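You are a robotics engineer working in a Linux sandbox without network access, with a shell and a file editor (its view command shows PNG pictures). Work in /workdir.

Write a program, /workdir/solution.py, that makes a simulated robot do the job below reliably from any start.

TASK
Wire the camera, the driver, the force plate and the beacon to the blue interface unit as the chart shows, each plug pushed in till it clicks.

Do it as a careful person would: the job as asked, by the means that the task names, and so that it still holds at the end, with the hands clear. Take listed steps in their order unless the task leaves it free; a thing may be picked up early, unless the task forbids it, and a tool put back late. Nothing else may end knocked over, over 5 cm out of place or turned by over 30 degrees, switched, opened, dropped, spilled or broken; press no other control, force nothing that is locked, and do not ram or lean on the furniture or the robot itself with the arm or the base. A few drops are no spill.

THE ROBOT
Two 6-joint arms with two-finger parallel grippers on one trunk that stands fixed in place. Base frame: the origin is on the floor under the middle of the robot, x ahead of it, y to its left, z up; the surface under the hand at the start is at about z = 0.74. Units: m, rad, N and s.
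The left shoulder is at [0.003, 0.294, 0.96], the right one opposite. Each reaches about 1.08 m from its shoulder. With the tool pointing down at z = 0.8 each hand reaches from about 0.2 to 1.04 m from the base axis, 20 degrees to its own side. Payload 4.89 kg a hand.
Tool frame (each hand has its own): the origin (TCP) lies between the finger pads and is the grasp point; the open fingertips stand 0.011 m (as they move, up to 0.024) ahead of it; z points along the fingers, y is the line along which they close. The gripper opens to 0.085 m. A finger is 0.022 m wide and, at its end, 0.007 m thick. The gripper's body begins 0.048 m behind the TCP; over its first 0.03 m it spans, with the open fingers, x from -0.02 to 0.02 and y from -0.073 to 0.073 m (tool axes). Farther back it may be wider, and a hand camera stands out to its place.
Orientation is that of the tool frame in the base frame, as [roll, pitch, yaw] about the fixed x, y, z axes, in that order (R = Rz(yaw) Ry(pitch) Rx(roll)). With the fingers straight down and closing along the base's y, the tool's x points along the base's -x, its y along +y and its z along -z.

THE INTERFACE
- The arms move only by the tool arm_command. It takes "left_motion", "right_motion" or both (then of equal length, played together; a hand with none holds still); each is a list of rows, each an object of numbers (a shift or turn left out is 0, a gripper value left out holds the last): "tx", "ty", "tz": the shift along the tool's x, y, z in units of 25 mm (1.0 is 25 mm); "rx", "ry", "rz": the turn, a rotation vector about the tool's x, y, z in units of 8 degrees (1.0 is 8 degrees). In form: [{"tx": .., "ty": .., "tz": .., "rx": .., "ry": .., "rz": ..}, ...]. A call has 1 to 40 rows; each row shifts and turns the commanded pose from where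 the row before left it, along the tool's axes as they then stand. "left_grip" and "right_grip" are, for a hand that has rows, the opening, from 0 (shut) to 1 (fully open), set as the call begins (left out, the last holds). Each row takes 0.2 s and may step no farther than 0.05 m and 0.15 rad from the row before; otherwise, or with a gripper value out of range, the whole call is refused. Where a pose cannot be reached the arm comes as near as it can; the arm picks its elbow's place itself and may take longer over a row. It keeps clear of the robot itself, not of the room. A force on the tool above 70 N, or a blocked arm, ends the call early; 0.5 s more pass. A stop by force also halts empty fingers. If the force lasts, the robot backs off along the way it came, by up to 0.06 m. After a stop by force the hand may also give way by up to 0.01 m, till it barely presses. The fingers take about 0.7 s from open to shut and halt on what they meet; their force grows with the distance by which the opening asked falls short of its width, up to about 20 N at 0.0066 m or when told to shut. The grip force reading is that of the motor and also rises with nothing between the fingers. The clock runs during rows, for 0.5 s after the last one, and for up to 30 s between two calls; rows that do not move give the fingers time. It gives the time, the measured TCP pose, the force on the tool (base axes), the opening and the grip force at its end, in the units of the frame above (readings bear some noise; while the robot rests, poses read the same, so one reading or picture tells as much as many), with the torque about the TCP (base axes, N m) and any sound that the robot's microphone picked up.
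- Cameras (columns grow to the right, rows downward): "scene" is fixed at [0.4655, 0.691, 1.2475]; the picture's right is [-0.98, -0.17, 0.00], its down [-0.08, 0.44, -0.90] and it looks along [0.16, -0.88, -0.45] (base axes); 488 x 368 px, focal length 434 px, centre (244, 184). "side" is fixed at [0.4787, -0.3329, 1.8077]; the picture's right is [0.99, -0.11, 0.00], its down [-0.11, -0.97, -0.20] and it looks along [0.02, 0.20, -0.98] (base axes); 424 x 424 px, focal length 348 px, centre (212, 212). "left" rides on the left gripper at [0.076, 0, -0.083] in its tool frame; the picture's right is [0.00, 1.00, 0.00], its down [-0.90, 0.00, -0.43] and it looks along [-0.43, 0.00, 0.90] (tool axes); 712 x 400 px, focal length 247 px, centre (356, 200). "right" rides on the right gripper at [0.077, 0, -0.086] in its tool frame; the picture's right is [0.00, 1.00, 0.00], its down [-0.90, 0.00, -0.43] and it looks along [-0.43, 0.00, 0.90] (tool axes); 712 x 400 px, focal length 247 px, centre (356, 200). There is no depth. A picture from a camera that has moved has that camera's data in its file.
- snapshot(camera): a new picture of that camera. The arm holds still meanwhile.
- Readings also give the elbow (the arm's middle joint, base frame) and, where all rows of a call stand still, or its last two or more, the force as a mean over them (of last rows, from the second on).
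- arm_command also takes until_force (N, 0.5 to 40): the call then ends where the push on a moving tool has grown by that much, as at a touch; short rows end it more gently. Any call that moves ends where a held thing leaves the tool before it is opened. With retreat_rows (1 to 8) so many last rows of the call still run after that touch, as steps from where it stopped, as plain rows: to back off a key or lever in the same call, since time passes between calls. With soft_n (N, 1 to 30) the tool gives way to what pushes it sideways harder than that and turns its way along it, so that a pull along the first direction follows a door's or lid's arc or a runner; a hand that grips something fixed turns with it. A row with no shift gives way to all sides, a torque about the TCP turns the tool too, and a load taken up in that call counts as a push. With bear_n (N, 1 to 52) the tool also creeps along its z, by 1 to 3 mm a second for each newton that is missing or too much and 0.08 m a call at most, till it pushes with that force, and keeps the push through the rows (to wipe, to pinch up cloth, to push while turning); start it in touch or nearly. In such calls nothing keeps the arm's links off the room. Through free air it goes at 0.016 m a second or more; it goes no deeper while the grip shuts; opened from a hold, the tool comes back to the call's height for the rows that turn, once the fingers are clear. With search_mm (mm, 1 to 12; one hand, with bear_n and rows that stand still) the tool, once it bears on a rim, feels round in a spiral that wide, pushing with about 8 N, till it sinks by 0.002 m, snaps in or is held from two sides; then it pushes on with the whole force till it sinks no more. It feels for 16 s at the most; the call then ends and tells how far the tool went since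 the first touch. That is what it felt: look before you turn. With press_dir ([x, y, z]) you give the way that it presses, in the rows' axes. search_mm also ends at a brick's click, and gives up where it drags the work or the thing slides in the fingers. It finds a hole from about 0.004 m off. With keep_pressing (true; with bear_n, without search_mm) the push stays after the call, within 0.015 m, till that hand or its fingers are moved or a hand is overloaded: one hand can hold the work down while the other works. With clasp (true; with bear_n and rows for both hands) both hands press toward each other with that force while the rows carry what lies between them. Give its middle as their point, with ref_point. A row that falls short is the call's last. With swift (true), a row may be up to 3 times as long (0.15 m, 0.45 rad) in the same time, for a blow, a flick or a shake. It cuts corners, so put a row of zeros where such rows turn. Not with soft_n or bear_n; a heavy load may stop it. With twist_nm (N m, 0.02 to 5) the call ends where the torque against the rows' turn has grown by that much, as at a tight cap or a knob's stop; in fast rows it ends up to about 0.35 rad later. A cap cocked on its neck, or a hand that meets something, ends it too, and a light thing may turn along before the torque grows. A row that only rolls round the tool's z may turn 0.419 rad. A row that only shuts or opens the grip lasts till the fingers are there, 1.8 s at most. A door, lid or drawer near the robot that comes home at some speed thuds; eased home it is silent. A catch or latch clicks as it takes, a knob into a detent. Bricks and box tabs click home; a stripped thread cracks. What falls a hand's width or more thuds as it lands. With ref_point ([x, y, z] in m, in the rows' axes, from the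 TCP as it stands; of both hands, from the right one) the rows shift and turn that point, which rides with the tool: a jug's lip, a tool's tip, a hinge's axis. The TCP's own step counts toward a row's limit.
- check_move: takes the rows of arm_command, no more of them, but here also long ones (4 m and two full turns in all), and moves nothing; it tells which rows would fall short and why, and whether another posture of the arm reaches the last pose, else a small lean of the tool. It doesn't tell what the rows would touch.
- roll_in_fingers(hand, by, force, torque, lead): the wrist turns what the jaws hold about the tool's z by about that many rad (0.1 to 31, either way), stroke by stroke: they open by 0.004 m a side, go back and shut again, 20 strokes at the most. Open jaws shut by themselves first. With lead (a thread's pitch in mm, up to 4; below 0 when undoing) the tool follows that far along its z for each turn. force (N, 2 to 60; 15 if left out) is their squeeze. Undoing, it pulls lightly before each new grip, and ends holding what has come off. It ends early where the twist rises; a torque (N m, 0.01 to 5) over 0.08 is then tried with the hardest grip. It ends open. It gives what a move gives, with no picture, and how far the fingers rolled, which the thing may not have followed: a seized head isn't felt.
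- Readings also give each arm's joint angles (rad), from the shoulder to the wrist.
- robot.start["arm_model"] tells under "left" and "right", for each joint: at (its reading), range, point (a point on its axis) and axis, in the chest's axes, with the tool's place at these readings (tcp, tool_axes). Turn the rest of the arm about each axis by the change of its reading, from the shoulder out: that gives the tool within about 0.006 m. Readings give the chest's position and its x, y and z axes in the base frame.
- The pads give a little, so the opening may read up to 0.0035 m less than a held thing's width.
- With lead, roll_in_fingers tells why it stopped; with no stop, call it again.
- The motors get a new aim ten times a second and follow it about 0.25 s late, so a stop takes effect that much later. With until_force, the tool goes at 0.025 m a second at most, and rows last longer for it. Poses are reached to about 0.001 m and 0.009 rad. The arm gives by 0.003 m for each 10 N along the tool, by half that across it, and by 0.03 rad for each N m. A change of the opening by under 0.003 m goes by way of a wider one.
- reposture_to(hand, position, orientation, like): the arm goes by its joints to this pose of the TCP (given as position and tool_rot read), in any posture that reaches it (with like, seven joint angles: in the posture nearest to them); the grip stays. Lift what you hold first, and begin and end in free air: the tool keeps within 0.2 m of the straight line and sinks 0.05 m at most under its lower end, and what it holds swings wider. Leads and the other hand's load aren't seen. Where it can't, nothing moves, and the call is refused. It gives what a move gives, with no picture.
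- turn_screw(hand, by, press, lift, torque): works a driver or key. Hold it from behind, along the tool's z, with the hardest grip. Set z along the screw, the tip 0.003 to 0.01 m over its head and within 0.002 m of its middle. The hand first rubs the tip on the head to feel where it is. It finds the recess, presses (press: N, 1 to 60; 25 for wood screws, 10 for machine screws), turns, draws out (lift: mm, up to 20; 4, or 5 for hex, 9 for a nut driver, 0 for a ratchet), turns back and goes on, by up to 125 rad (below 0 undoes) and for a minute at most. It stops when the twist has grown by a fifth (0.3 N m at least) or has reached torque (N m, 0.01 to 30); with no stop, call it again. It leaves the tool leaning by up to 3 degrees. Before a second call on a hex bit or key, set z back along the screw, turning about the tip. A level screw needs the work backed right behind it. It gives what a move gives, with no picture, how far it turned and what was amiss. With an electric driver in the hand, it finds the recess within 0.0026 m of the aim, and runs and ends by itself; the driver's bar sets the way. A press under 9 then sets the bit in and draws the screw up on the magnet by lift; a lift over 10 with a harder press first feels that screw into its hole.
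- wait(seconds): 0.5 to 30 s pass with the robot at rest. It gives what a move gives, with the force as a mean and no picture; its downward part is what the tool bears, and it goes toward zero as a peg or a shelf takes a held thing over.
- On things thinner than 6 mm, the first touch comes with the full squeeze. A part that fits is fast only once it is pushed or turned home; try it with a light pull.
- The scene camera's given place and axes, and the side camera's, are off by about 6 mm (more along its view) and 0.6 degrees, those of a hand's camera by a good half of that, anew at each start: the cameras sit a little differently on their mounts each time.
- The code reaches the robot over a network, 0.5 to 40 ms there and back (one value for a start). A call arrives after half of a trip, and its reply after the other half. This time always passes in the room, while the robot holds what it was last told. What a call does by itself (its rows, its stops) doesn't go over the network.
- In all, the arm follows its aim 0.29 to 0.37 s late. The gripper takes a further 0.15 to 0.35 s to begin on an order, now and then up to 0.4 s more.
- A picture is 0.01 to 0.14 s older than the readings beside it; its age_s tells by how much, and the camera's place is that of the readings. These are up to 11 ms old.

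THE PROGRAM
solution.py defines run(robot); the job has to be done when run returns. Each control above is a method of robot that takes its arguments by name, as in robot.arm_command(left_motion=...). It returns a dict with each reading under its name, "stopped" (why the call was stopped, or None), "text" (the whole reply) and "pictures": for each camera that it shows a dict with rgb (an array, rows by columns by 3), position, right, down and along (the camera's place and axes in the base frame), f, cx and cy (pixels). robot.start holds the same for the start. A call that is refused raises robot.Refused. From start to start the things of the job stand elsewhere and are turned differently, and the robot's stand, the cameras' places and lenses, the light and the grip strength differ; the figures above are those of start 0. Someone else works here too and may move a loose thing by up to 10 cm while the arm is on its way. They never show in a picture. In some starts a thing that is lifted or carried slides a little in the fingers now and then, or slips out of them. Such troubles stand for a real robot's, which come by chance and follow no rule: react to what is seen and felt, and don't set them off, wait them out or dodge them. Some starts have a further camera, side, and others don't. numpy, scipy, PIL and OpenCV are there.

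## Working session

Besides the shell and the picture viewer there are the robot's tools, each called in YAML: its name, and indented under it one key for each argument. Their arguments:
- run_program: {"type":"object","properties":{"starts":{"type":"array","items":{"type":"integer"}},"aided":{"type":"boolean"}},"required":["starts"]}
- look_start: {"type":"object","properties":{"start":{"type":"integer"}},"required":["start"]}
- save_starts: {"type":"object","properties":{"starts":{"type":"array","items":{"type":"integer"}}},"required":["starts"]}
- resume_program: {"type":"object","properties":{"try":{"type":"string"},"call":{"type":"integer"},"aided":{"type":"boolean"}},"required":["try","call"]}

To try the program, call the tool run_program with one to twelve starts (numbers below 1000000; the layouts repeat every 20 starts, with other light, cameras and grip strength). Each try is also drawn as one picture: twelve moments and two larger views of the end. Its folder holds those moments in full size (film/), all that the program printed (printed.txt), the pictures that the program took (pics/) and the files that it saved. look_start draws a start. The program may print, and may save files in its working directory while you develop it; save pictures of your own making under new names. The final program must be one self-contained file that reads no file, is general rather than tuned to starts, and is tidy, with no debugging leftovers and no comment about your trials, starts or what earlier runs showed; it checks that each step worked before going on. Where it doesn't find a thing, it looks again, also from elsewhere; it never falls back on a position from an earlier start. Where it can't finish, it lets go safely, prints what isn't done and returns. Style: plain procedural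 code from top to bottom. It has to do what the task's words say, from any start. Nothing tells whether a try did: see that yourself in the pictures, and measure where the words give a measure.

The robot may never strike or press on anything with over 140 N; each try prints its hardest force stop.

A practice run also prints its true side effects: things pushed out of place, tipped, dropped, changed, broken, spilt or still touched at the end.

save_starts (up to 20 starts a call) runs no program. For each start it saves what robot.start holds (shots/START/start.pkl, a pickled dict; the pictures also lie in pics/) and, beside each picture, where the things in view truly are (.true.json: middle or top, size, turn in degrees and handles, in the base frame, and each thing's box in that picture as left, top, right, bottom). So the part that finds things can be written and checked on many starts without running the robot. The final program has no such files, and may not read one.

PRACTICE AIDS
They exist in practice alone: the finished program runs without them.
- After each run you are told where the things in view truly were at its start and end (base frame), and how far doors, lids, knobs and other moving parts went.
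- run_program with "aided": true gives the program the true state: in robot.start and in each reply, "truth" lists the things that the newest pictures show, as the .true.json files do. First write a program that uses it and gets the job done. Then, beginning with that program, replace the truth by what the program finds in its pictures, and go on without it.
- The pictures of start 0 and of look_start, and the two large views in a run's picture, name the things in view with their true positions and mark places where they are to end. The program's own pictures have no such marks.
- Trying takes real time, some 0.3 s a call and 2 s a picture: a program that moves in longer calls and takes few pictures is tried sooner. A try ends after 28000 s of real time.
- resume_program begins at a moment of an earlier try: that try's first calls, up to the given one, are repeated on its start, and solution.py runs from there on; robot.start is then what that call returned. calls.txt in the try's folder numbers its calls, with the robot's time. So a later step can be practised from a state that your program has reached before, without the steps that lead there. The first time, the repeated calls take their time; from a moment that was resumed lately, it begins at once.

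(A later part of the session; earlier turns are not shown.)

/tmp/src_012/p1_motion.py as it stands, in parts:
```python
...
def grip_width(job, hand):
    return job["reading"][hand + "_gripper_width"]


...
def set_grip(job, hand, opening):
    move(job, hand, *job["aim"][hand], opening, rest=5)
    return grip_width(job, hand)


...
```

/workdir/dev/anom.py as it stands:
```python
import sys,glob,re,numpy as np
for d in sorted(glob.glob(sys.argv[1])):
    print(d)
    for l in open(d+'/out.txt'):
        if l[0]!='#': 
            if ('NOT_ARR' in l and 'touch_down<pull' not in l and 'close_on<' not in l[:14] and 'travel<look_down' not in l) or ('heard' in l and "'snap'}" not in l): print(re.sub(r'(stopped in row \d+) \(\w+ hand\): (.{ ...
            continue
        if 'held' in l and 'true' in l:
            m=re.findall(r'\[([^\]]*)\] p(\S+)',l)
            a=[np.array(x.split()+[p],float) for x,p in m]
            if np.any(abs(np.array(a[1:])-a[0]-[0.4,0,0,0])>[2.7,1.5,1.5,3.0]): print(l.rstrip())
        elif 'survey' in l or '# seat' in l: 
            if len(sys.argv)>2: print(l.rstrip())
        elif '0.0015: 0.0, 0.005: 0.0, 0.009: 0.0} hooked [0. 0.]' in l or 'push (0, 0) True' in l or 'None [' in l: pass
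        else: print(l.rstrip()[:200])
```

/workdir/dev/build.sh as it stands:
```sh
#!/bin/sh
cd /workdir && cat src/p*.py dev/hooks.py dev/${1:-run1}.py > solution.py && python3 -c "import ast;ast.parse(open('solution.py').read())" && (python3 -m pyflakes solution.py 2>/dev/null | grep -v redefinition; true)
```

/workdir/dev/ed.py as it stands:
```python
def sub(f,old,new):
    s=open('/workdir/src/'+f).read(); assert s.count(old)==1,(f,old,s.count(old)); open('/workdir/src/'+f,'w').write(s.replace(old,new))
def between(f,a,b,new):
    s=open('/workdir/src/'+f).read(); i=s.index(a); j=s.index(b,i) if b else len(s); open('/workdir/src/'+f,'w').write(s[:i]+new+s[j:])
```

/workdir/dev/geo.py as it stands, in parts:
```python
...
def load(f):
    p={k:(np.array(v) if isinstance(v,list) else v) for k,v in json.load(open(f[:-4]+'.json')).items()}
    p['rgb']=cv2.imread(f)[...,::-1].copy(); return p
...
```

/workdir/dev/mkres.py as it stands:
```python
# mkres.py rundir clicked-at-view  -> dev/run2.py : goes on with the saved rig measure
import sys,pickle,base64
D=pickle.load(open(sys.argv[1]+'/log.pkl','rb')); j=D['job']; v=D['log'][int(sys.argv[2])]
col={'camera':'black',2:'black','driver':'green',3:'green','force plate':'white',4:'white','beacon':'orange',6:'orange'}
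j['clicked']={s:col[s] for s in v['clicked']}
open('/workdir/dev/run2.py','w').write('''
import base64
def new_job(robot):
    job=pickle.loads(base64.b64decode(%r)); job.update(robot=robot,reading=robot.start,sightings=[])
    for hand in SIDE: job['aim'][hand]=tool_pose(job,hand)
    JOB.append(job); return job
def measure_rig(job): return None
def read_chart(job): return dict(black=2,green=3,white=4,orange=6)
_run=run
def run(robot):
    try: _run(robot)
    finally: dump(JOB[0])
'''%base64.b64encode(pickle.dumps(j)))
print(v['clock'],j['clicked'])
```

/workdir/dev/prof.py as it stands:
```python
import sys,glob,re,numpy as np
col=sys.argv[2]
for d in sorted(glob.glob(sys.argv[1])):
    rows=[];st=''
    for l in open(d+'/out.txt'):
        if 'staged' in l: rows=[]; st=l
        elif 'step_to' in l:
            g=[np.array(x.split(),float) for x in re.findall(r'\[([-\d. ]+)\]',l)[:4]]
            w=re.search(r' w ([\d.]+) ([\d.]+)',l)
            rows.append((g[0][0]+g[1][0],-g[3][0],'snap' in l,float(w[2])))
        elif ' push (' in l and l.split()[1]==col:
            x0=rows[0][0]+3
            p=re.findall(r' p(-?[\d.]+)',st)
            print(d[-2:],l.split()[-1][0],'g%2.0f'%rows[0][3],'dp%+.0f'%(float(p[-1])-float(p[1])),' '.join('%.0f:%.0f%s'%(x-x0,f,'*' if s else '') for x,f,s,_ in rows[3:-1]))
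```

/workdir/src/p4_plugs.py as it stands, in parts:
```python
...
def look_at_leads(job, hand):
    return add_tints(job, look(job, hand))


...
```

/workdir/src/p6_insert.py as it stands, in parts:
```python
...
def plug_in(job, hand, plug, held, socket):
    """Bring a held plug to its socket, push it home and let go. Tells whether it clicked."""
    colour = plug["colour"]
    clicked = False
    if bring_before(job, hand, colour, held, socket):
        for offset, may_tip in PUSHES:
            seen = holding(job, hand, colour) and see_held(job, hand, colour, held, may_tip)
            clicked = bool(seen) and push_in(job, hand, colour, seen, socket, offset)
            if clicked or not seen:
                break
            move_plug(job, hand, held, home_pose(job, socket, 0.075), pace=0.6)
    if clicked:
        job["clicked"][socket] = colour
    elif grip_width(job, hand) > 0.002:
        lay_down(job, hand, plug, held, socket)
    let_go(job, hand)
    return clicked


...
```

View /workdir/v/a.png

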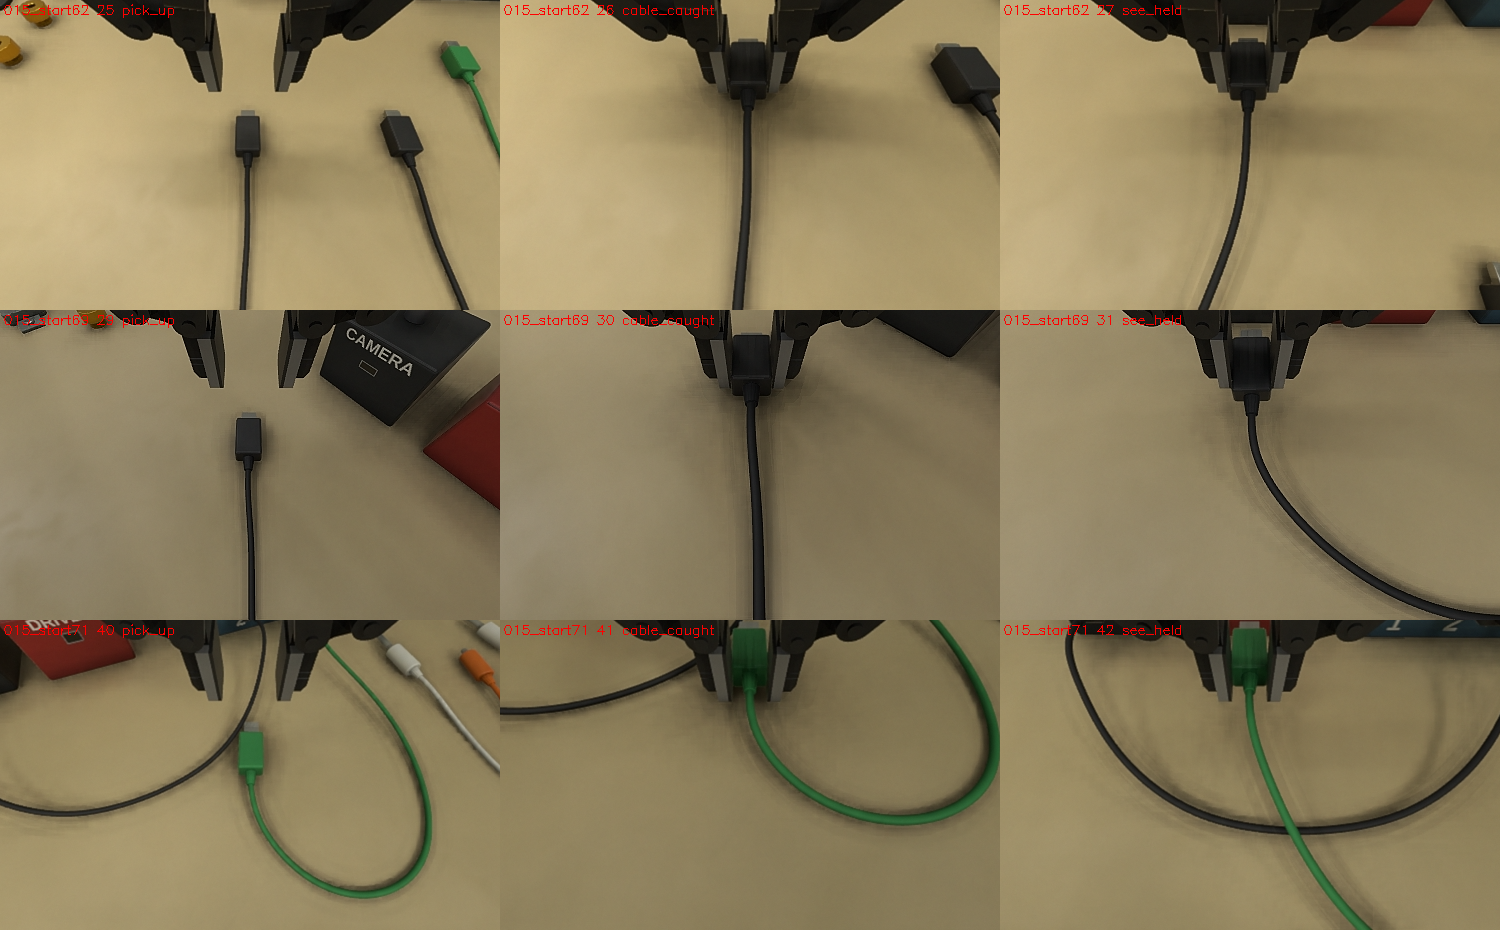

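run_program:
  starts: [72,73,74,75,76,77,78,79,45,65,85]
  aided: true

```text
start 72: the program ran to its end; ended at 645 s after 366 calls; force stops 0; side effects: none; picture: runs/017_start72/film.png
truly, at the start (base frame, m): black lead middle [0.479, 0.146, 0.743]; black lead plug middle [0.567, 0.248, 0.747], turned -68.0 degrees; black lead plug middle [0.613, 0.133, 0.747], turned -68.0 degrees; green lead middle [0.477, -0.072, 0.743]; green lead plug middle [0.58, 0.017, 0.748], turned -76.0 degrees; green lead plug middle [0.61, -0.104, 0.748], turned -76.0 degrees; white lead middle [0.452, -0.133, 0.744]; white lead plug middle [0.593, -0.16, 0.748], turned -75.0 degrees; white lead plug middle [0.562, -0.041, 0.748], turned -75.0 degrees; orange lead middle [0.555, -0.528, 0.743]; orange lead plug middle [0.689, -0.543, 0.747], turned -69.0 degrees; orange lead plug middle [0.645, -0.427, 0.747], turned -69.0 degrees
truly, at the end (base frame, m): black lead middle [0.617, 0.091, 0.758]; black lead plug middle [0.715, 0.225, 0.78], turned -89.0 degrees; black lead plug middle [0.715, -0.049, 0.78], turned -91.0 degrees; green lead middle [0.605, 0.01, 0.759]; green lead plug middle [0.717, 0.115, 0.78], turned -89.0 degrees; green lead plug middle [0.717, -0.096, 0.78], turned -90.0 degrees; white lead middle [0.605, -0.248, 0.758]; white lead plug middle [0.726, -0.355, 0.78], turned -90.0 degrees; white lead plug middle [0.726, -0.143, 0.78], turned -90.0 degrees; orange lead middle [0.607, -0.352, 0.759]; orange lead plug middle [0.716, -0.465, 0.78], turned -90.0 degrees; orange lead plug middle [0.716, -0.237, 0.78], turned -90.0 degrees; palm plate middle [0.718, 0.618, 0.753], turned -78.0 degrees
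All four leads are wired as the chart shows; each plug clicked and sits home.

start 73: the program ran to its end; ended at 645 s after 365 calls; force stops 0; side effects: none; picture: runs/017_start73/film.png
truly, at the start (base frame, m): black lead middle [0.455, 0.217, 0.743]; black lead plug middle [0.589, 0.208, 0.747], turned -122.0 degrees; black lead plug middle [0.524, 0.102, 0.747], turned -121.0 degrees; green lead middle [0.499, 0.036, 0.743]; green lead plug middle [0.641, 0.052, 0.748], turned -117.0 degrees; green lead plug middle [0.586, -0.059, 0.748], turned -116.0 degrees; white lead middle [0.483, -0.161, 0.743]; white lead plug middle [0.584, -0.264, 0.748], turned -110.0 degrees; white lead plug middle [0.627, -0.148, 0.748], turned -110.0 degrees; orange lead middle [0.465, -0.467, 0.743]; orange lead plug middle [0.6, -0.476, 0.747], turned -66.0 degrees; orange lead plug middle [0.55, -0.362, 0.747], turned -66.0 degrees
truly, at the end (base frame, m): black lead middle [0.615, 0.087, 0.762]; black lead plug middle [0.715, 0.225, 0.78], turned -90.0 degrees; black lead plug middle [0.715, -0.049, 0.78], turned -90.0 degrees; green lead middle [0.606, 0.002, 0.758]; green lead plug middle [0.717, 0.115, 0.78], turned -90.0 degrees; green lead plug middle [0.717, -0.097, 0.78], turned -90.0 degrees; white lead middle [0.605, -0.25, 0.758]; white lead plug middle [0.726, -0.355, 0.78], turned -90.0 degrees; white lead plug middle [0.726, -0.144, 0.78], turned -90.0 degrees; orange lead middle [0.607, -0.352, 0.759]; orange lead plug middle [0.716, -0.465, 0.78], turned -90.0 degrees; orange lead plug middle [0.716, -0.238, 0.78], turned -90.0 degrees; gripper thumb middle [0.533, 0.56, 0.789], turned -90.0 degrees; thumb nut middle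 [0.597, 0.48, 0.751], turned -90.0 degrees; gripper finger middle [0.541, 0.62, 0.789], turned -90.0 degrees; thumb nut middle [0.659, 0.48, 0.751], turned -90.0 degrees
All four leads are wired as the chart shows; each plug clicked and sits home.

start 74: the program ran to its end; ended at 654 s after 363 calls; force stops 0; side effects: none; picture: runs/017_start74/film.png
truly, at the start (base frame, m): black lead middle [0.482, 0.162, 0.743]; black lead plug middle [0.577, 0.258, 0.747], turned -72.0 degrees; black lead plug middle [0.615, 0.14, 0.747], turned -72.0 degrees; green lead middle [0.497, -0.007, 0.743]; green lead plug middle [0.61, 0.07, 0.748], turned -83.0 degrees; green lead plug middle [0.625, -0.053, 0.748], turned -83.0 degrees; white lead middle [0.482, -0.237, 0.743]; white lead plug middle [0.623, -0.267, 0.748], turned -76.0 degrees; white lead plug middle [0.594, -0.147, 0.748], turned -76.0 degrees; orange lead middle [0.547, -0.496, 0.743]; orange lead plug middle [0.681, -0.516, 0.747], turned -71.0 degrees; orange lead plug middle [0.64, -0.399, 0.747], turned -71.0 degrees
truly, at the end (base frame, m): black lead middle [0.615, 0.087, 0.762]; black lead plug middle [0.715, 0.225, 0.78], turned -89.0 degrees; black lead plug middle [0.715, -0.05, 0.78], turned -90.0 degrees; green lead middle [0.606, 0.012, 0.758]; green lead plug middle [0.717, 0.115, 0.78], turned -90.0 degrees; green lead plug middle [0.717, -0.097, 0.78], turned -90.0 degrees; white lead middle [0.605, -0.25, 0.758]; white lead plug middle [0.726, -0.355, 0.78], turned -90.0 degrees; white lead plug middle [0.726, -0.144, 0.78], turned -90.0 degrees; orange lead middle [0.607, -0.352, 0.759]; orange lead plug middle [0.716, -0.465, 0.78], turned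 -90.0 degrees; orange lead plug middle [0.716, -0.238, 0.78], turned -90.0 degrees; palm plate middle [0.718, 0.617, 0.753], turned -78.0 degrees
All four leads are wired as the chart shows; each plug clicked and sits home.

start 75: the program ran to its end; ended at 657 s after 363 calls; force stops 0; side effects: none; picture: runs/017_start75/film.png
truly, at the start (base frame, m): black lead middle [0.566, 0.297, 0.743]; black lead plug middle [0.7, 0.311, 0.747], turned -111.0 degrees; black lead plug middle [0.654, 0.196, 0.747], turned -111.0 degrees; green lead middle [0.502, 0.08, 0.743]; green lead plug middle [0.638, 0.069, 0.748], turned -122.0 degrees; green lead plug middle [0.573, -0.036, 0.748], turned -122.0 degrees; white lead middle [0.541, -0.293, 0.743]; white lead plug middle [0.667, -0.361, 0.748], turned -93.0 degrees; white lead plug middle [0.674, -0.238, 0.748], turned -93.0 degrees; orange lead middle [0.501, -0.454, 0.743]; orange lead plug middle [0.635, -0.446, 0.747], turned -59.0 degrees; orange lead plug middle [0.572, -0.339, 0.747], turned -59.0 degrees
truly, at the end (base frame, m): black lead middle [0.616, 0.089, 0.762]; black lead plug middle [0.715, 0.225, 0.78], turned -90.0 degrees; black lead plug middle [0.716, -0.049, 0.78], turned -90.0 degrees; green lead middle [0.605, 0.008, 0.758]; green lead plug middle [0.717, 0.115, 0.78], turned -90.0 degrees; green lead plug middle [0.717, -0.096, 0.78], turned -90.0 degrees; white lead middle [0.605, -0.25, 0.758]; white lead plug middle [0.726, -0.355, 0.78], turned -90.0 degrees; white lead plug middle [0.726, -0.143, 0.78], turned -90.0 degrees; orange lead middle [0.607, -0.352, 0.759]; orange lead plug middle [0.716, -0.465, 0.78], turned -90.0 degrees; orange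 lead plug middle [0.716, -0.237, 0.78], turned -90.0 degrees
All four leads are wired as the chart shows; each plug clicked and sits home.

start 76: the program ran to its end; ended at 670 s after 372 calls; force stops 0; side effects: none; picture: runs/017_start76/film.png
truly, at the start (base frame, m): black lead middle [0.545, 0.162, 0.743]; black lead plug middle [0.669, 0.214, 0.747], turned -95.0 degrees; black lead plug middle [0.659, 0.091, 0.747], turned -95.0 degrees; green lead middle [0.539, -0.11, 0.744]; green lead plug middle [0.609, 0.006, 0.748], turned -58.0 degrees; green lead plug middle [0.675, -0.099, 0.748], turned -58.0 degrees; white lead middle [0.472, -0.197, 0.743]; white lead plug middle [0.612, -0.227, 0.748], turned -77.0 degrees; white lead plug middle [0.584, -0.107, 0.748], turned -77.0 degrees; orange lead middle [0.441, -0.422, 0.743]; orange lead plug middle [0.574, -0.438, 0.747], turned -70.0 degrees; orange lead plug middle [0.531, -0.323, 0.747], turned -70.0 degrees
truly, at the end (base frame, m): black lead middle [0.616, 0.088, 0.758]; black lead plug middle [0.715, 0.225, 0.78], turned -89.0 degrees; black lead plug middle [0.715, -0.049, 0.78], turned -90.0 degrees; green lead middle [0.605, 0.011, 0.758]; green lead plug middle [0.717, 0.115, 0.78], turned -90.0 degrees; green lead plug middle [0.717, -0.096, 0.78], turned -90.0 degrees; white lead middle [0.605, -0.25, 0.758]; white lead plug middle [0.726, -0.355, 0.78], turned -90.0 degrees; white lead plug middle [0.726, -0.143, 0.78], turned -90.0 degrees; orange lead middle [0.607, -0.352, 0.759]; orange lead plug middle [0.716, -0.465, 0.78], turned -90.0 degrees; orange lead plug middle [0.716, -0.237, 0.78], turned -90.0 degrees; palm plate middle [0.718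, 0.618, 0.753], turned -78.0 degrees
All four leads are wired as the chart shows; each plug clicked and sits home.

start 77: the program ran to its end; ended at 656 s after 386 calls; force stops 0; side effects: none; picture: runs/017_start77/film.png
truly, at the start (base frame, m): black lead middle [0.452, 0.281, 0.743]; black lead plug middle [0.586, 0.297, 0.747], turned -111.0 degrees; black lead plug middle [0.543, 0.181, 0.747], turned -111.0 degrees; green lead middle [0.412, -0.066, 0.744]; green lead plug middle [0.488, 0.047, 0.748], turned -62.0 degrees; green lead plug middle [0.547, -0.062, 0.748], turned -61.0 degrees; white lead middle [0.368, -0.199, 0.743]; white lead plug middle [0.5, -0.253, 0.748], turned -86.0 degrees; white lead plug middle [0.495, -0.127, 0.748], turned -91.0 degrees; orange lead middle [0.44, -0.373, 0.743]; orange lead plug middle [0.497, -0.495, 0.747], turned -128.0 degrees; orange lead plug middle [0.572, -0.397, 0.747], turned -128.0 degrees
truly, at the end (base frame, m): black lead middle [0.516, 0.09, 0.759]; black lead plug middle [0.615, 0.225, 0.78], turned -90.0 degrees; black lead plug middle [0.615, -0.049, 0.78], turned -91.0 degrees; green lead middle [0.512, -0.013, 0.757]; green lead plug middle [0.617, 0.115, 0.779], turned -90.0 degrees; green lead plug middle [0.617, -0.097, 0.78], turned -90.0 degrees; white lead middle [0.522, -0.214, 0.759]; white lead plug middle [0.626, -0.355, 0.78], turned -90.0 degrees; white lead plug middle [0.626, -0.144, 0.78], turned -90.0 degrees; orange lead middle [0.508, -0.35, 0.759]; orange lead plug middle [0.616, -0.465, 0.78], turned -90.0 degrees; orange lead plug middle [0.616, -0.238, 0.78], turned -90.0 degrees; thumb nut middle [0.497, 0.48, 0.751], turned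 -90.0 degrees; thumb nut middle [0.559, 0.48, 0.751], turned -90.0 degrees; thumb nut middle [0.621, 0.48, 0.751], turned -90.0 degrees; palm plate middle [0.618, 0.617, 0.753], turned -78.0 degrees
All four leads are wired as the chart shows; each plug clicked and sits home.

start 78: the program ran to its end; ended at 638 s after 373 calls; force stops 0; side effects: none; picture: runs/017_start78/film.png
truly, at the start (base frame, m): black lead middle [0.567, 0.067, 0.743]; black lead plug middle [0.681, 0.139, 0.747], turned -85.0 degrees; black lead plug middle [0.692, 0.016, 0.747], turned -85.0 degrees; green lead middle [0.52, -0.071, 0.744]; green lead plug middle [0.615, 0.026, 0.748], turned -71.0 degrees; green lead plug middle [0.654, -0.091, 0.748], turned -72.0 degrees; white lead middle [0.481, -0.182, 0.744]; white lead plug middle [0.578, -0.285, 0.748], turned -116.0 degrees; white lead plug middle [0.627, -0.177, 0.748], turned -108.0 degrees; orange lead middle [0.524, -0.418, 0.743]; orange lead plug middle [0.629, -0.503, 0.747], turned -101.0 degrees; orange lead plug middle [0.653, -0.381, 0.747], turned -101.0 degrees
truly, at the end (base frame, m): black lead middle [0.617, 0.043, 0.758]; black lead plug middle [0.715, 0.175, 0.78], turned -90.0 degrees; black lead plug middle [0.715, -0.099, 0.78], turned -91.0 degrees; green lead middle [0.605, -0.041, 0.758]; green lead plug middle [0.717, 0.066, 0.78], turned -90.0 degrees; green lead plug middle [0.718, -0.146, 0.78], turned -90.0 degrees; white lead middle [0.606, -0.3, 0.757]; white lead plug middle [0.726, -0.405, 0.78], turned -90.0 degrees; white lead plug middle [0.726, -0.193, 0.78], turned -90.0 degrees; orange lead middle [0.608, -0.398, 0.758]; orange lead plug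 middle [0.716, -0.515, 0.78], turned -90.0 degrees; orange lead plug middle [0.716, -0.287, 0.78], turned -90.0 degrees; thumb nut middle [0.721, 0.43, 0.751], turned -90.0 degrees
All four leads are wired as the chart shows; each plug clicked and sits home.

start 79: the program ran to its end; ended at 632 s after 363 calls; force stops 0; side effects: none; picture: runs/017_start79/film.png
truly, at the start (base frame, m): black lead middle [0.42, 0.171, 0.743]; black lead plug middle [0.541, 0.229, 0.747], turned -85.0 degrees; black lead plug middle [0.538, 0.124, 0.747], turned -86.0 degrees; green lead middle [0.448, 0.029, 0.743]; green lead plug middle [0.584, 0.055, 0.748], turned -102.0 degrees; green lead plug middle [0.546, -0.063, 0.748], turned -107.0 degrees; white lead middle [0.435, -0.24, 0.743]; white lead plug middle [0.578, -0.259, 0.748], turned -72.0 degrees; white lead plug middle [0.539, -0.141, 0.748], turned -72.0 degrees; orange lead middle [0.5, -0.418, 0.743]; orange lead plug middle [0.631, -0.45, 0.747], turned -76.0 degrees; orange lead plug middle [0.602, -0.33, 0.747], turned -76.0 degrees
truly, at the end (base frame, m): black lead middle [0.565, 0.088, 0.762]; black lead plug middle [0.665, 0.225, 0.78], turned -90.0 degrees; black lead plug middle [0.665, -0.049, 0.78], turned -91.0 degrees; green lead middle [0.556, 0.012, 0.758]; green lead plug middle [0.667, 0.115, 0.78], turned -90.0 degrees; green lead plug middle [0.668, -0.096, 0.78], turned -90.0 degrees; white lead middle [0.555, -0.249, 0.759]; white lead plug middle [0.676, -0.355, 0.78], turned -90.0 degrees; white lead plug middle [0.676, -0.143, 0.78], turned -90.0 degrees; orange lead middle [0.558, -0.352, 0.758]; orange lead plug middle [0.666, -0.465, 0.78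], turned -90.0 degrees; orange lead plug middle [0.666, -0.237, 0.78], turned -90.0 degrees; gripper thumb middle [0.483, 0.56, 0.789], turned -90.0 degrees; thumb nut middle [0.547, 0.48, 0.751], turned -90.0 degrees; gripper finger middle [0.491, 0.62, 0.789], turned -90.0 degrees; thumb nut middle [0.609, 0.48, 0.751], turned -90.0 degrees
All four leads are wired as the chart shows; each plug clicked and sits home.

start 45: the program ran to its end; ended at 648 s after 366 calls; force stops 0; side effects: none; picture: runs/017_start45/film.png
truly, at the start (base frame, m): black lead middle [0.527, 0.168, 0.743]; black lead plug middle [0.65, 0.225, 0.747], turned -93.0 degrees; black lead plug middle [0.644, 0.101, 0.747], turned -93.0 degrees; green lead middle [0.599, -0.04, 0.744]; green lead plug middle [0.724, 0.023, 0.748], turned -89.0 degrees; green lead plug middle [0.718, -0.102, 0.748], turned -91.0 degrees; white lead middle [0.574, -0.159, 0.744]; white lead plug middle [0.66, -0.273, 0.748], turned -119.0 degrees; white lead plug middle [0.719, -0.167, 0.748], turned -114.0 degrees; orange lead middle [0.588, -0.459, 0.743]; orange lead plug middle [0.722, -0.46, 0.747], turned -63.0 degrees; orange lead plug middle [0.666, -0.35, 0.747], turned -63.0 degrees
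truly, at the end (base frame, m): black lead middle [0.666, 0.087, 0.759]; black lead plug middle [0.765, 0.225, 0.78], turned -90.0 degrees; black lead plug middle [0.765, -0.05, 0.78], turned -90.0 degrees; green lead middle [0.661, -0.011, 0.757]; green lead plug middle [0.767, 0.115, 0.78], turned -90.0 degrees; green lead plug middle [0.767, -0.097, 0.78], turned -90.0 degrees; white lead middle [0.673, -0.213, 0.759]; white lead plug middle [0.776, -0.355, 0.78], turned -90.0 degrees; white lead plug middle [0.776, -0.143, 0.78], turned -90.0 degrees; orange lead middle [0.657, -0.352, 0.758]; orange lead plug middle [0.766, -0.465, 0.78], turned -90.0 degrees; orange lead plug middle [0.766, -0.238, 0.78], turned -90.0 degrees; gripper thumb middle [0.583, 0.56, 0.789], turned -90.0 degrees; gripper finger middle [0.591, 0.62, 0.789], turned -90.0 degrees; thumb nut middle [0.647, 0.48, 0.751], turned -90.0 degrees; thumb nut middle [0.709, 0.48, 0.751], turned -90.0 degrees
All four leads are wired as the chart shows; each plug clicked and sits home.

start 65: the program ran to its end; ended at 642 s after 365 calls; force stops 0; side effects: none; picture: runs/017_start65/film.png
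truly, at the start (base frame, m): black lead middle [0.527, 0.168, 0.743]; black lead plug middle [0.65, 0.225, 0.747], turned -93.0 degrees; black lead plug middle [0.644, 0.101, 0.747], turned -93.0 degrees; green lead middle [0.599, -0.04, 0.744]; green lead plug middle [0.724, 0.023, 0.748], turned -89.0 degrees; green lead plug middle [0.718, -0.102, 0.748], turned -91.0 degrees; white lead middle [0.574, -0.159, 0.744]; white lead plug middle [0.66, -0.273, 0.748], turned -119.0 degrees; white lead plug middle [0.719, -0.167, 0.748], turned -114.0 degrees; orange lead middle [0.588, -0.459, 0.743]; orange lead plug middle [0.722, -0.46, 0.747], turned -63.0 degrees; orange lead plug middle [0.666, -0.35, 0.747], turned -63.0 degrees; thumb nut middle [0.647, 0.48, 0.751], turned -90.0 degrees; thumb nut middle [0.709, 0.48, 0.751], turned -90.0 degrees; thumb nut middle [0.771, 0.48, 0.751], turned -90.0 degrees
truly, at the end (base frame, m): black lead middle [0.667, 0.088, 0.759]; black lead plug middle [0.765, 0.225, 0.78], turned -90.0 degrees; black lead plug middle [0.765, -0.05, 0.78], turned -90.0 degrees; green lead middle [0.661, -0.011, 0.757]; green lead plug middle [0.767, 0.115, 0.78], turned -89.0 degrees; green lead plug middle [0.767, -0.097, 0.78], turned -90.0 degrees; white lead middle [0.673, -0.213, 0.759]; white lead plug middle [0.776, -0.355, 0.78], turned -90.0 degrees; white lead plug middle [0.776, -0.143, 0.78], turned -90.0 degrees; orange lead middle [0.657, -0.352, 0.758]; orange lead plug middle [0.766, -0.465, 0.78], turned -90.0 degrees; orange lead plug middle [0.766, -0.238, 0.78], turned -90.0 degrees
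All four leads are wired as the chart shows; each plug clicked and sits home.

start 85: the program ran to its end; ended at 651 s after 366 calls; force stops 0; side effects: none; picture: runs/017_start85/film.png
truly, at the start (base frame, m): black lead middle [0.527, 0.169, 0.743]; black lead plug middle [0.649, 0.225, 0.747], turned -93.0 degrees; black lead plug middle [0.644, 0.101, 0.747], turned -93.0 degrees; green lead middle [0.6, -0.04, 0.744]; green lead plug middle [0.724, 0.023, 0.748], turned -89.0 degrees; green lead plug middle [0.718, -0.101, 0.748], turned -91.0 degrees; white lead middle [0.574, -0.159, 0.744]; white lead plug middle [0.66, -0.272, 0.748], turned -119.0 degrees; white lead plug middle [0.719, -0.167, 0.748], turned -114.0 degrees; orange lead middle [0.588, -0.459, 0.743]; orange lead plug middle [0.722, -0.459, 0.747], turned -63.0 degrees; orange lead plug middle [0.666, -0.349, 0.747], turned -63.0 degrees
truly, at the end (base frame, m): black lead middle [0.666, 0.088, 0.759]; black lead plug middle [0.765, 0.225, 0.78], turned -90.0 degrees; black lead plug middle [0.765, -0.049, 0.78], turned -90.0 degrees; green lead middle [0.661, -0.011, 0.757]; green lead plug middle [0.767, 0.115, 0.78], turned -89.0 degrees; green lead plug middle [0.767, -0.096, 0.779], turned -90.0 degrees; white lead middle [0.673, -0.214, 0.759]; white lead plug middle [0.776, -0.355, 0.78], turned -90.0 degrees; white lead plug middle [0.776, -0.143, 0.78], turned -90.0 degrees; orange lead middle [0.657, -0.352, 0.758]; orange lead plug middle [0.766, -0.465, 0.78], turned -90.0 degrees; orange lead plug middle [0.766, -0.237, 0.779], turned -90.0 degrees; gripper thumb middle [0.583, 0.56, 0.789], turned -90.0 degrees; gripper finger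 middle [0.591, 0.62, 0.789], turned -90.0 degrees; thumb nut middle [0.647, 0.48, 0.751], turned -90.0 degrees; thumb nut middle [0.709, 0.48, 0.751], turned -90.0 degrees
All four leads are wired as the chart shows; each plug clicked and sits home.
```

```bash
cd /workdir && python3 dev/anom.py 'runs/017*' | cut -c1-170; python3 dev/prof.py 'runs/017_start[468]5' white; cat src/p2_rig.py src/p3_chart.py
```

```text
runs/017_start45
#     white staged 43 held [-2.5 -0.  18. ] p8.1 y0.0 seen [-4.6 -0.  18.3] p14.6 y-0.0 true [-0.8  0.9 15.5] p18.3 y-2.1 w 0.0154
runs/017_start65
#    lean
#    lean
#     white staged 43 held [-3.   0.  20.7] p7.9 y0.0 seen [-0.7 -0.  20.4] p7.7 y-0.0 true [ 1.3 -0.  19.3] p9.0 y-0.1 w 0.0161
runs/017_start72
#    crossed green 0.014 view 33
#    crossed white 0.028 view 41
# SEAT black camera 56 (-1.8, 0.76)
runs/017_start73
#    crossed black 0.0 view 29
#    crossed orange 0.0 view 53
runs/017_start74
runs/017_start75
runs/017_start76
#    crossed green 0.036000000000000004 view 37
#     green staged 39 held [-2.9  0.  18. ] p7.9 y0.0 seen [-6.1  0.  18.4] p7.8 y-0.0 true [-5.7 -0.2 18.1] p8.1 y-0.3 w 0.019
#    crossed orange 0.0 view 53
runs/017_start77
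#    LOST green 0.0113 34
move_plug<lay_down l [542.3 -64.7 822.3] e [ 0.5  1.  -0. ] [-0. -0. -0.] NOT_ARRIVED stopped in row 1 the held thing left the tool; the comman F [-0.3  0.6  0.2] w 0.0 2
move_plug<lay_down l [497.3 -77.  765.3] e [-0.5 -0.4 -0.1] [-0.1 -0.2 -0.3] NOT_ARRIVED stopped in row 5 the force on the tool changed by as much F [-0.5 -0.1  0.7] w 0.
#    LAID DOWN
# SEAT green 3 37 None
runs/017_start78
#    crossed green 0.022 view 33
runs/017_start79
#     orange staged 55 held [-2.6 -0.  18.3] p8.0 y0.0 seen [-5.5 -0.  18.7] p8.1 y0.0 true [-4.5 -0.3 19.1] p7.8 y-0.2 w 0.0149
runs/017_start85
#     black staged 27 held [-1.4  0.  18.3] p8.2 y0.0 seen [-0.3  0.  18.1] p4.2 y-0.0 true [-1.2  0.4 19.3] p2.1 y-0.2 w 0.02
#    lean
45 T g22 dp+4 3:0 5:0 7:2 11:0 14:4 18:8 20:12 22:14 23:14 24:17 28:13 30:12 32:12 34:13* 34:20
45 T g24 dp+0 3:0 4:0 7:1 10:1 14:3 18:6 20:10 23:9 25:9 27:9 28:9 31:12* 31:16
65 T g37 dp+1 3:0 5:0 7:-0 11:1 14:3 17:3 20:8 21:12 24:11 26:10 28:11 30:10 31:12* 32:14
65 T g36 dp+0 3:1 4:3 7:2 11:3 14:3 18:3 20:9 21:12 24:9 26:9 28:9 30:9* 31:11
85 T g39 dp+2 3:0 5:1 7:0 10:3 14:4 18:4 18:14 19:16 21:20 24:18 25:19 27:20 29:19 30:21* 31:25
85 T g43 dp-0 3:0 5:0 7:0 10:2 14:3 17:4 20:12 23:9 25:9 26:9 28:9 30:10* 30:17
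# ---------------------------------------------------------------- the sockets

def blue_parts(view):
    """A mask of the bluest things in a picture, whatever its colour cast."""
    red, green, blue = cv2.split(np.log(cv2.GaussianBlur(view["rgb"], (0, 0), 0.8) + 12))
    return ((blue - red > np.percentile(blue - red, 99) - 0.22) & (blue - green > -0.15)).astype(np.uint8)


def unit_foot(view):
    """The middle and the heading of the blue unit's lower front edge, or None."""
    mask = cv2.morphologyEx(blue_parts(view), cv2.MORPH_OPEN, np.ones((3, 3)))
    _, labels, stats, _ = cv2.connectedComponentsWithStats(mask)
    for label in 1 + np.argsort(-stats[1:, cv2.CC_STAT_AREA])[:6]:
        pixels = np.argwhere(labels == label)[:, ::-1]
        if len(pixels) < 1000 or not in_picture(view, pixels, 2).all():
            continue
        points = on_level(view, pixels, ROUGH_TABLE_Z)
        yaws = np.radians(np.arange(-25, 25.1, 0.25))
        depths = (points @ turned(yaw)[:, 0] for yaw in yaws)
        yaw = yaws[np.argmax([np.exp((np.percentile(d, 0.5) - d).clip(None, 0) / 0.003).sum() for d in depths])]
        local = points @ turned(yaw)
        front = np.percentile(local[:, 0], 0.5)
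        edge = local[local[:, 0] < front + 0.008, 1]
        if abs(np.ptp(edge) - UNIT_WIDTH) < 0.035:
            return turned(yaw) @ [front, (edge.min() + edge.max()) / 2, ROUGH_TABLE_Z], yaw
    return None


def find_unit(job):
    for hand, x, y, tilt in (("left", 0.52, -0.08, 25), ("left", 0.48, 0.12, 20), ("right", 0.52, -0.2, 25),
                             ("right", 0.48, -0.4, 20), ("right", 0.42, -0.1, 10), ("left", 0.56, -0.05, 35)):
        make_room(job, hand)
        travel(job, hand, [x, y, ROUGH_TABLE_Z + 0.25], tool_axes(0, np.radians(tilt)), FULL_OPENING)
        foot = unit_foot(look(job, hand))
        if foot:
            job["origin"], job["yaw"] = foot
            return True
    return False


def face_grid(job, middle, half_width, half_height, step):
    """Points of the rig's front around a middle, laid out as one sees them from the robot."""
    columns, rows = (np.arange(-round(half / step), round(half / step) + 1) * step for half in (half_width, half_height))
    return middle - columns[None, :, None] * turned(job["yaw"])[:, 1] - rows[:, None, None] * UP


def socket_scores(job, view, grid, colour, step):
    """For each point of a face grid, the share of its surroundings that a socket and its rim explain."""
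    lead = LEADS[colour]
    across, down = np.meshgrid(*(np.arange(-round(half / step), round(half / step) + 1) * step for half in (0.010, 0.008)))
    if lead["round"]:
        outside = np.hypot(across, down) - lead["tip"][0] / 2
    else:
        outside = np.maximum(abs(across) - lead["tip"][0] / 2, abs(down) - lead["tip"][1] / 2)
    shapes = [cv2.GaussianBlur(np.clip(0.5 - (outside - grown) / step, 0, 1), (0, 0), 0.0006 / step).ravel()
              for grown in (0.0006, 0.0012)]
    basis = np.linalg.qr(np.stack([np.ones(outside.size)] + shapes, axis=1))[0]
    face = sample(view["rgb"], project(view, grid), cv2.INTER_CUBIC)
    face -= face.mean(axis=(0, 1))
    parts = [(cv2.filter2D(face, -1, column.reshape(outside.shape)) ** 2).sum(axis=2) for column in basis.T]
    total = cv2.boxFilter(face * face, -1, outside.shape[::-1], normalize=False).sum(axis=2)
    return (parts[1] + parts[2]) / (total - parts[0] + 12 * outside.size)


def spot_socket(job, view, guess, colour, reach):
    """The pixel of a socket's middle within reach of a guessed place, or None."""
    if not in_picture(view, project(view, guess), 25):
        return None
    step = 0.0003
    grid = face_grid(job, guess, reach + 0.011, reach + 0.009, step)
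    scores = socket_scores(job, view, grid, colour, step)
    near = np.linalg.norm(grid - guess, axis=2) < reach
    row, column = np.unravel_index(np.argmax(scores * near), scores.shape)
    peak = scores[row - 1:row + 2, column - 1:column + 2]
    if peak[1, 1] < 0.55 or peak[1, 1] < peak.max():
        return None
    down, across = ((a - c) / (2 * (a - 2 * b + c) - 1e-9) for a, b, c in (peak[:, 1], peak[1]))
    return project(view, grid[row, column] + down * (grid[1, 0] - grid[0, 0]) + across * (grid[0, 1] - grid[0, 0]))


def spot_ports(job, view):
    """The pixels of the unit's ports by number, searched for as one evenly spaced row."""
    step = 0.0006
    grid = face_grid(job, rig_point(job, 0, 0, SOCKET_HEIGHT), 0.19, 0.04, step)
    scores = {colour: cv2.dilate(socket_scores(job, view, grid, colour, step), np.ones((5, 5))) for colour in LEADS}
    columns = grid.shape[1] // 2 + np.arange(-60, 61)
    best, guesses = 0, {}
    for pitch in PORT_PITCH / step * np.arange(0.85, 1.15, 0.005):
        shifts = {port: round((port - 3.5) * pitch) for port in PORT_FITS}
        total = sum(scores[colour][:, columns + shifts[port]] for port, colour in PORT_FITS.items())
        row, column = np.unravel_index(total.argmax(), total.shape)
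        if total[row, column] > best:
            best = total[row, column]
            guesses = {port: grid[row, columns[column] + shift] for port, shift in shifts.items()}
    found = {port: spot_socket(job, view, guess, PORT_FITS[port], 0.004) for port, guess in guesses.items()}
    found = {port: pixel for port, pixel in found.items() if pixel is not None}
    return found if len(found) >= 4 else {}


def socket_place(job, name):
    return rig_point(job, *job["sockets"][name])


def home_pose(job, socket, back=0.0):
    """The pose of a plug that sits in a socket, or stands so far back from that."""
    axes = turned(job["yaw"])
    return socket_place(job, socket) - (BODY_LENGTH / 2 + back) * axes[:, 0], axes


def adjust(job):
    """Fit the rig, the devices' sockets and both camera mounts to all sightings; gives the error in pixels."""
    devices = [lead["device"] for lead in LEADS.values()]
    in_row = np.array([[0, lead["along"], SOCKET_HEIGHT] for lead in LEADS.values()]).ravel()

    def misses(values):
        job["origin"], job["yaw"] = values[:3], values[3]
        job["mount"] = {"left": values[4:10], "right": values[10:16]}
        job["sockets"].update(zip(devices, values[16:].reshape(-1, 3)))
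        parts = [values[4:16] * 0.25 / 0.006, (values[16:] - in_row) * 0.25 / np.tile([0.0005, 0.005, 0.0005], 4),
                 [(values[2] - ROUGH_TABLE_Z) * 0.25 / 0.005]]
        for view, found in job["sightings"]:
            places = job["origin"] + np.array([job["sockets"][name] for name in found]) @ turned(job["yaw"]).T
            pixels = project(corrected(view, job["mount"][view["hand"]]), places)
            parts.append((pixels - list(found.values())).ravel())
        return np.concatenate(parts)

    start = np.r_[job["origin"], job["yaw"], job["mount"]["left"], job["mount"]["right"],
                  np.ravel([job["sockets"][name] for name in devices])]
    rough = least_squares(misses, start, loss="soft_l1", x_scale=0.001, max_nfev=15)
    fine = least_squares(misses, rough.x, loss="cauchy", f_scale=0.7, x_scale=0.001, max_nfev=15)
    return np.percentile(np.abs(misses(fine.x)[25:]), 80)


def measure_ports(job, hand):
    """Look at the ports from many sides, which also tells how the camera sits on the hand."""
    side = SIDE[hand]
    good = 0
    for along, distance, yaw, tilt, roll in (
            (0.02, 0.24, 0, 35, 0), (0.03, 0.19, 0, 10, 0), (0.03, 0.20, -35, 30, 0), (0.02, 0.19, 0, 50, 0),
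            (0.02, 0.20, 0, 30, 30), (0.03, 0.20, 25, 30, 0), (0.02, 0.20, 0, 30, -30),
            (0.05, 0.22, -20, 40, 15), (0.05, 0.22, 15, 40, -15), (0.0, 0.21, 0, 22, 0)):
        target = rig_point(job, 0, side * along, SOCKET_HEIGHT + 0.01)
        view = look_at(job, hand, target, distance, side * yaw, tilt, side * roll, direct=good > 0)
        found = spot_ports(job, view)
        if found:
            job["sightings"].append((view, found))
            good += 1
            if good in (1, 3):
                adjust(job)
        if good == 7:
            break
    return good >= 5 and adjust(job) < 1.0


def measure_device(job, hand, colour):
    name = LEADS[colour]["device"]
    good = 0
    for index, (yaw, tilt) in enumerate(((15, 42), (-15, 42), (0, 48), (25, 35), (-25, 35))):
        view = look_at(job, hand, socket_place(job, name) + 0.01 * UP, 0.21, yaw, tilt, direct=index > 0)
        pixel = spot_socket(job, view, socket_place(job, name), colour, 0.01 if index < 2 else 0.03)
        if pixel is not None:
            job["sightings"].append((view, {name: pixel}))
            good += 1
        if good == 2:
            return adjust(job) < 1.0
    return False


def near_hand(colour):
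    return "left" if LEADS[colour]["along"] > 0 else "right"


def measure_rig(job):
    """Find all the sockets. Gives what could not be found, or None."""
    if not find_unit(job):
        return "the interface unit"
    for hand in ("left", "right"):
        make_room(job, hand)
        if not measure_ports(job, hand):
            return "the ports"
        for colour, lead in LEADS.items():
            if near_hand(colour) == hand and not measure_device(job, hand, colour):
                return "the socket of the " + lead["device"]
    return None


# ---------------------------------------------------------------- the chart

def port_numerals(job):
    """Pictures of the numerals that are printed under the ports."""
    views = [corrected(view, job["mount"][view["hand"]]) for view, found in job["sightings"] if len(found) > 1]
    numerals = {}
    for port in PORT_FITS:
        grid = face_grid(job, socket_place(job, port) - 0.024 * UP, 0.009, 0.012, 0.0005)
        numerals[port] = np.median([sample(view["rgb"], project(view, grid))[..., 0] for view in views], axis=0)
    return numerals


def chart_labels(view):
    """Upright pictures of the blue labels with light lettering that a view shows."""
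    mask = cv2.morphologyEx(blue_parts(view), cv2.MORPH_CLOSE, disc(3))
    contours = cv2.findContours(mask, cv2.RETR_EXTERNAL, cv2.CHAIN_APPROX_NONE)[0]
    mask = cv2.morphologyEx(cv2.drawContours(mask, contours, -1, 1, cv2.FILLED), cv2.MORPH_OPEN, np.ones((11, 11)))
    labels = []
    for contour in cv2.findContours(mask, cv2.RETR_EXTERNAL, cv2.CHAIN_APPROX_NONE)[0]:
        rim = contour[:, 0]
        corners = np.float32([rim[np.argmax(rim @ way)] for way in ((1, 1), (-1, 1), (-1, -1), (1, -1))])
        width, height = np.linalg.norm(corners[[1, 3]] - corners[0], axis=1)
        if 1.8 * height < width < 3.6 * height and width < 200 and in_picture(view, rim, 2).all():
            warp = cv2.getPerspectiveTransform(corners, np.float32([(0, 0), (199, 0), (199, 75), (0, 75)]))
            labels.append(cv2.warpPerspective(view["rgb"], warp, (200, 76), flags=cv2.INTER_CUBIC)[..., 0])
    return labels


def numeral_match(label, numeral):
    """How well a numeral matches the end of a label (1 at best)."""
    sizes = [cv2.resize(numeral, None, fx=x, fy=y) for x, y in itertools.product((0.88, 0.96, 1.04, 1.12), repeat=2)]
    return max(cv2.matchTemplate(label[:, 140:], size, cv2.TM_CCOEFF_NORMED).max() for size in sizes)


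def charted_ports(view, numerals):
    """The port for each lead as a view of the chart gives it, or None. A port's shape tells which lead it takes."""
    scores = [{port: numeral_match(label, numeral) for port, numeral in numerals.items()} for label in chart_labels(view)]
    scores = [score for score in scores if max(score.values()) > 0.78]
    if len(scores) != len(LEADS):
        return None
    totals = {}
    for ports in itertools.product(*([port for port in PORT_FITS if PORT_FITS[port] == colour] for colour in LEADS)):
        totals[ports] = max(sum(score[port] for score, port in zip(scores, order)) for order in itertools.permutations(ports))
    second, best = sorted(totals, key=totals.get)[-2:]
    return dict(zip(LEADS, best)) if totals[best] - totals[second] > 0.04 else None


def read_chart(job):
    """Look at the chart behind the unit from one place after another. Gives the port for each lead, or None."""
    numerals = port_numerals(job)
    for hand, along, distance in (("right", 0.0, 0.33), ("right", -0.08, 0.30), ("left", 0.0, 0.33),
                                  ("left", -0.06, 0.30), ("left", 0.12, 0.36), ("right", -0.18, 0.36)):
        make_room(job, hand)
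        ports = charted_ports(look_at(job, hand, rig_point(job, 0.22, along, 0.2), distance, 0, 45), numerals)
        if ports:
            return ports
    return None
```

```bash
cd /workdir && grep -n -B6 -A6 "LOST" runs/017_start77/out.txt | cut -c1-260; python3 dev/mkres.py runs/015_start65 40 && grep -E " 34[0-9]\.[0-9] " runs/015_start65/calls.txt; sh dev/build.sh run2
```

```text
143-    set_grip<close_on l [542.2 -64.9 767.8] e [0.3 0.1 0. ] [-0.2 -0.  -0.2]   F [-0.   0.1 -0.1] w 0.0189 1.9 t 232.8 
144-    close_on<pick_up l [542.2 -64.9 762.3] e [0.  0.3 3. ] [-0.2 -0.  -0.2]   F [-1.4  1.3  7.6] w 0.0189 2.2 t 234.2 
145-    set_grip<close_on l [542.2 -64.9 762.3] e [0.1 0.2 3. ] [-0.1  0.  -0.2]   F [-1.2  1.4  6.7] w 0.0189 20.3 t 236.2 
146-    pick_up<wire_lead l [542.3 -64.7 768.3] e [ 0.  -0.2  0. ] [0. 0. 0.]   F [ 0.  -0.  -0.4] w 0.0189 20.2 t 237.5 
147-  look 34 l look_at_leads<cable_caught<pick_up
148-    move_plug<<genexpr> l [542.3 -64.7 822.3] e [ 0.5  1.  -0.1] [-0. -0. -0.]   F [ 1.1 -0.1 -0.6] w 0.0113 0.4 t 239.5 
149:#    LOST green 0.0113 34
150-    move_plug<lay_down l [542.3 -64.7 822.3] e [ 0.5  1.  -0. ] [-0. -0. -0.] NOT_ARRIVED stopped in row 1 (left hand): the held thing left the tool; the commanded pose is now the measured one F [-0.3  0.6  0.2] w 0.0 20.2 t 240.6 {'stopped in row 1 (left 
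151-    move_plug<lay_down l [497.3 -77.  822.3] e [-0.1  0.3 -0.8] [-0.1 -0.2 -0. ]   F [-0.6  0.2  0. ] w 0.0 20.6 t 244.7 
152-    move_plug<lay_down l [497.3 -77.  765.3] e [-0.5 -0.4 -0.1] [-0.1 -0.2 -0.3] NOT_ARRIVED stopped in row 5 (left hand): the force on the tool changed by as much as was asked; the commanded pose now lies on the row's line, as far along as the tool got F 
153-#    LAID DOWN
154-    set_grip<let_go l [496.8 -77.4 765.2] e [ 0.  -0.1  0.4] [0. 0. 0.]   F [ 0.1 -0.3  0.8] w 0.0096 0.0 t 250.2 
155-    let_go<plug_in l [491.9 -77.3 799.9] e [0.1 0.4 0.5] [0. 0. 0.]   F [ 0.8 -0.5 -0.2] w 0.0099 0.2 t 251.9 
345.2 {3: 'green', 'driver': 'green', 2: 'black', 'camera': 'black'}
200 345.2 s arm_command
201 345.2 s snapshot
```

```bash
cd /workdir/dev && python3 - <<'E'
from ed import *
sub('p6_insert.py','''    elif grip_width(job, hand) > 0.002:
''','''    elif set_grip(job, hand, 0) > 0.002:
''')
E
cd .. && python3 dev/mkres.py runs/015_start65 43 && grep -E " 376\.[0-9] " runs/015_start65/calls.txt && python3 - <<'E'
import pickle
v=pickle.load(open('/workdir/runs/015_start65/log.pkl','rb'))['log'][43]
open('/workdir/dev/run2.py','a').write('''
def measure_rig(job):
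    held=(np.array(%r),np.array(%r))
    plug_in(job,'right',dict(colour='white',view=look_at_leads(job,'right')),held,4)
'''%(v['held'][0].tolist(),v['held'][1].tolist()))
E
sh dev/build.sh run2
```

```text
376.3 {'camera': 'black', 2: 'black', 3: 'green', 'driver': 'green'}
216 376.3 s arm_command
217 376.3 s snapshot
```

resume_program:
  try: "015_start65"
  call: 216
  aided: true

```text
start 65: the program ran to its end; ended at 660 s after 162 calls; force stops 0; side effects: none; picture: runs/018_start65/film.png
truly, at the start (base frame, m): black lead middle [0.527, 0.168, 0.743]; black lead plug middle [0.65, 0.225, 0.747], turned -93.0 degrees; black lead plug middle [0.644, 0.101, 0.747], turned -93.0 degrees; green lead middle [0.599, -0.04, 0.744]; green lead plug middle [0.724, 0.023, 0.748], turned -89.0 degrees; green lead plug middle [0.718, -0.102, 0.748], turned -91.0 degrees; white lead middle [0.574, -0.159, 0.744]; white lead plug middle [0.66, -0.273, 0.748], turned -119.0 degrees; white lead plug middle [0.719, -0.167, 0.748], turned -114.0 degrees; orange lead middle [0.588, -0.459, 0.743]; orange lead plug middle [0.722, -0.46, 0.747], turned -63.0 degrees; orange lead plug middle [0.666, -0.35, 0.747], turned -63.0 degrees; thumb nut middle [0.647, 0.48, 0.751], turned -90.0 degrees; thumb nut middle [0.709, 0.48, 0.751], turned -90.0 degrees; thumb nut middle [0.771, 0.48, 0.751], turned -90.0 degrees
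truly, at the end (base frame, m): black lead middle [0.666, 0.086, 0.759]; black lead plug middle [0.764, 0.224, 0.78], turned -89.0 degrees; black lead plug middle [0.765, -0.05, 0.78], turned -90.0 degrees; green lead middle [0.661, -0.01, 0.758]; green lead plug middle [0.767, 0.115, 0.78], turned -90.0 degrees; green lead plug middle [0.767, -0.097, 0.78], turned -90.0 degrees; white lead middle [0.673, -0.213, 0.759]; white lead plug middle [0.776, -0.355, 0.78], turned -90.0 degrees; white lead plug middle [0.776, -0.144, 0.78], turned -90.0 degrees; orange lead middle [0.657, -0.353, 0.758]; orange lead plug middle [0.766, -0.465, 0.78], turned -90.0 degrees; orange lead plug middle [0.765, -0.238, 0.78], turned -90.0 degrees; palm plate middle [0.768, 0.617, 0.753], turned -78.0 degrees
All four leads are wired as the chart shows; each plug clicked and sits home.
```

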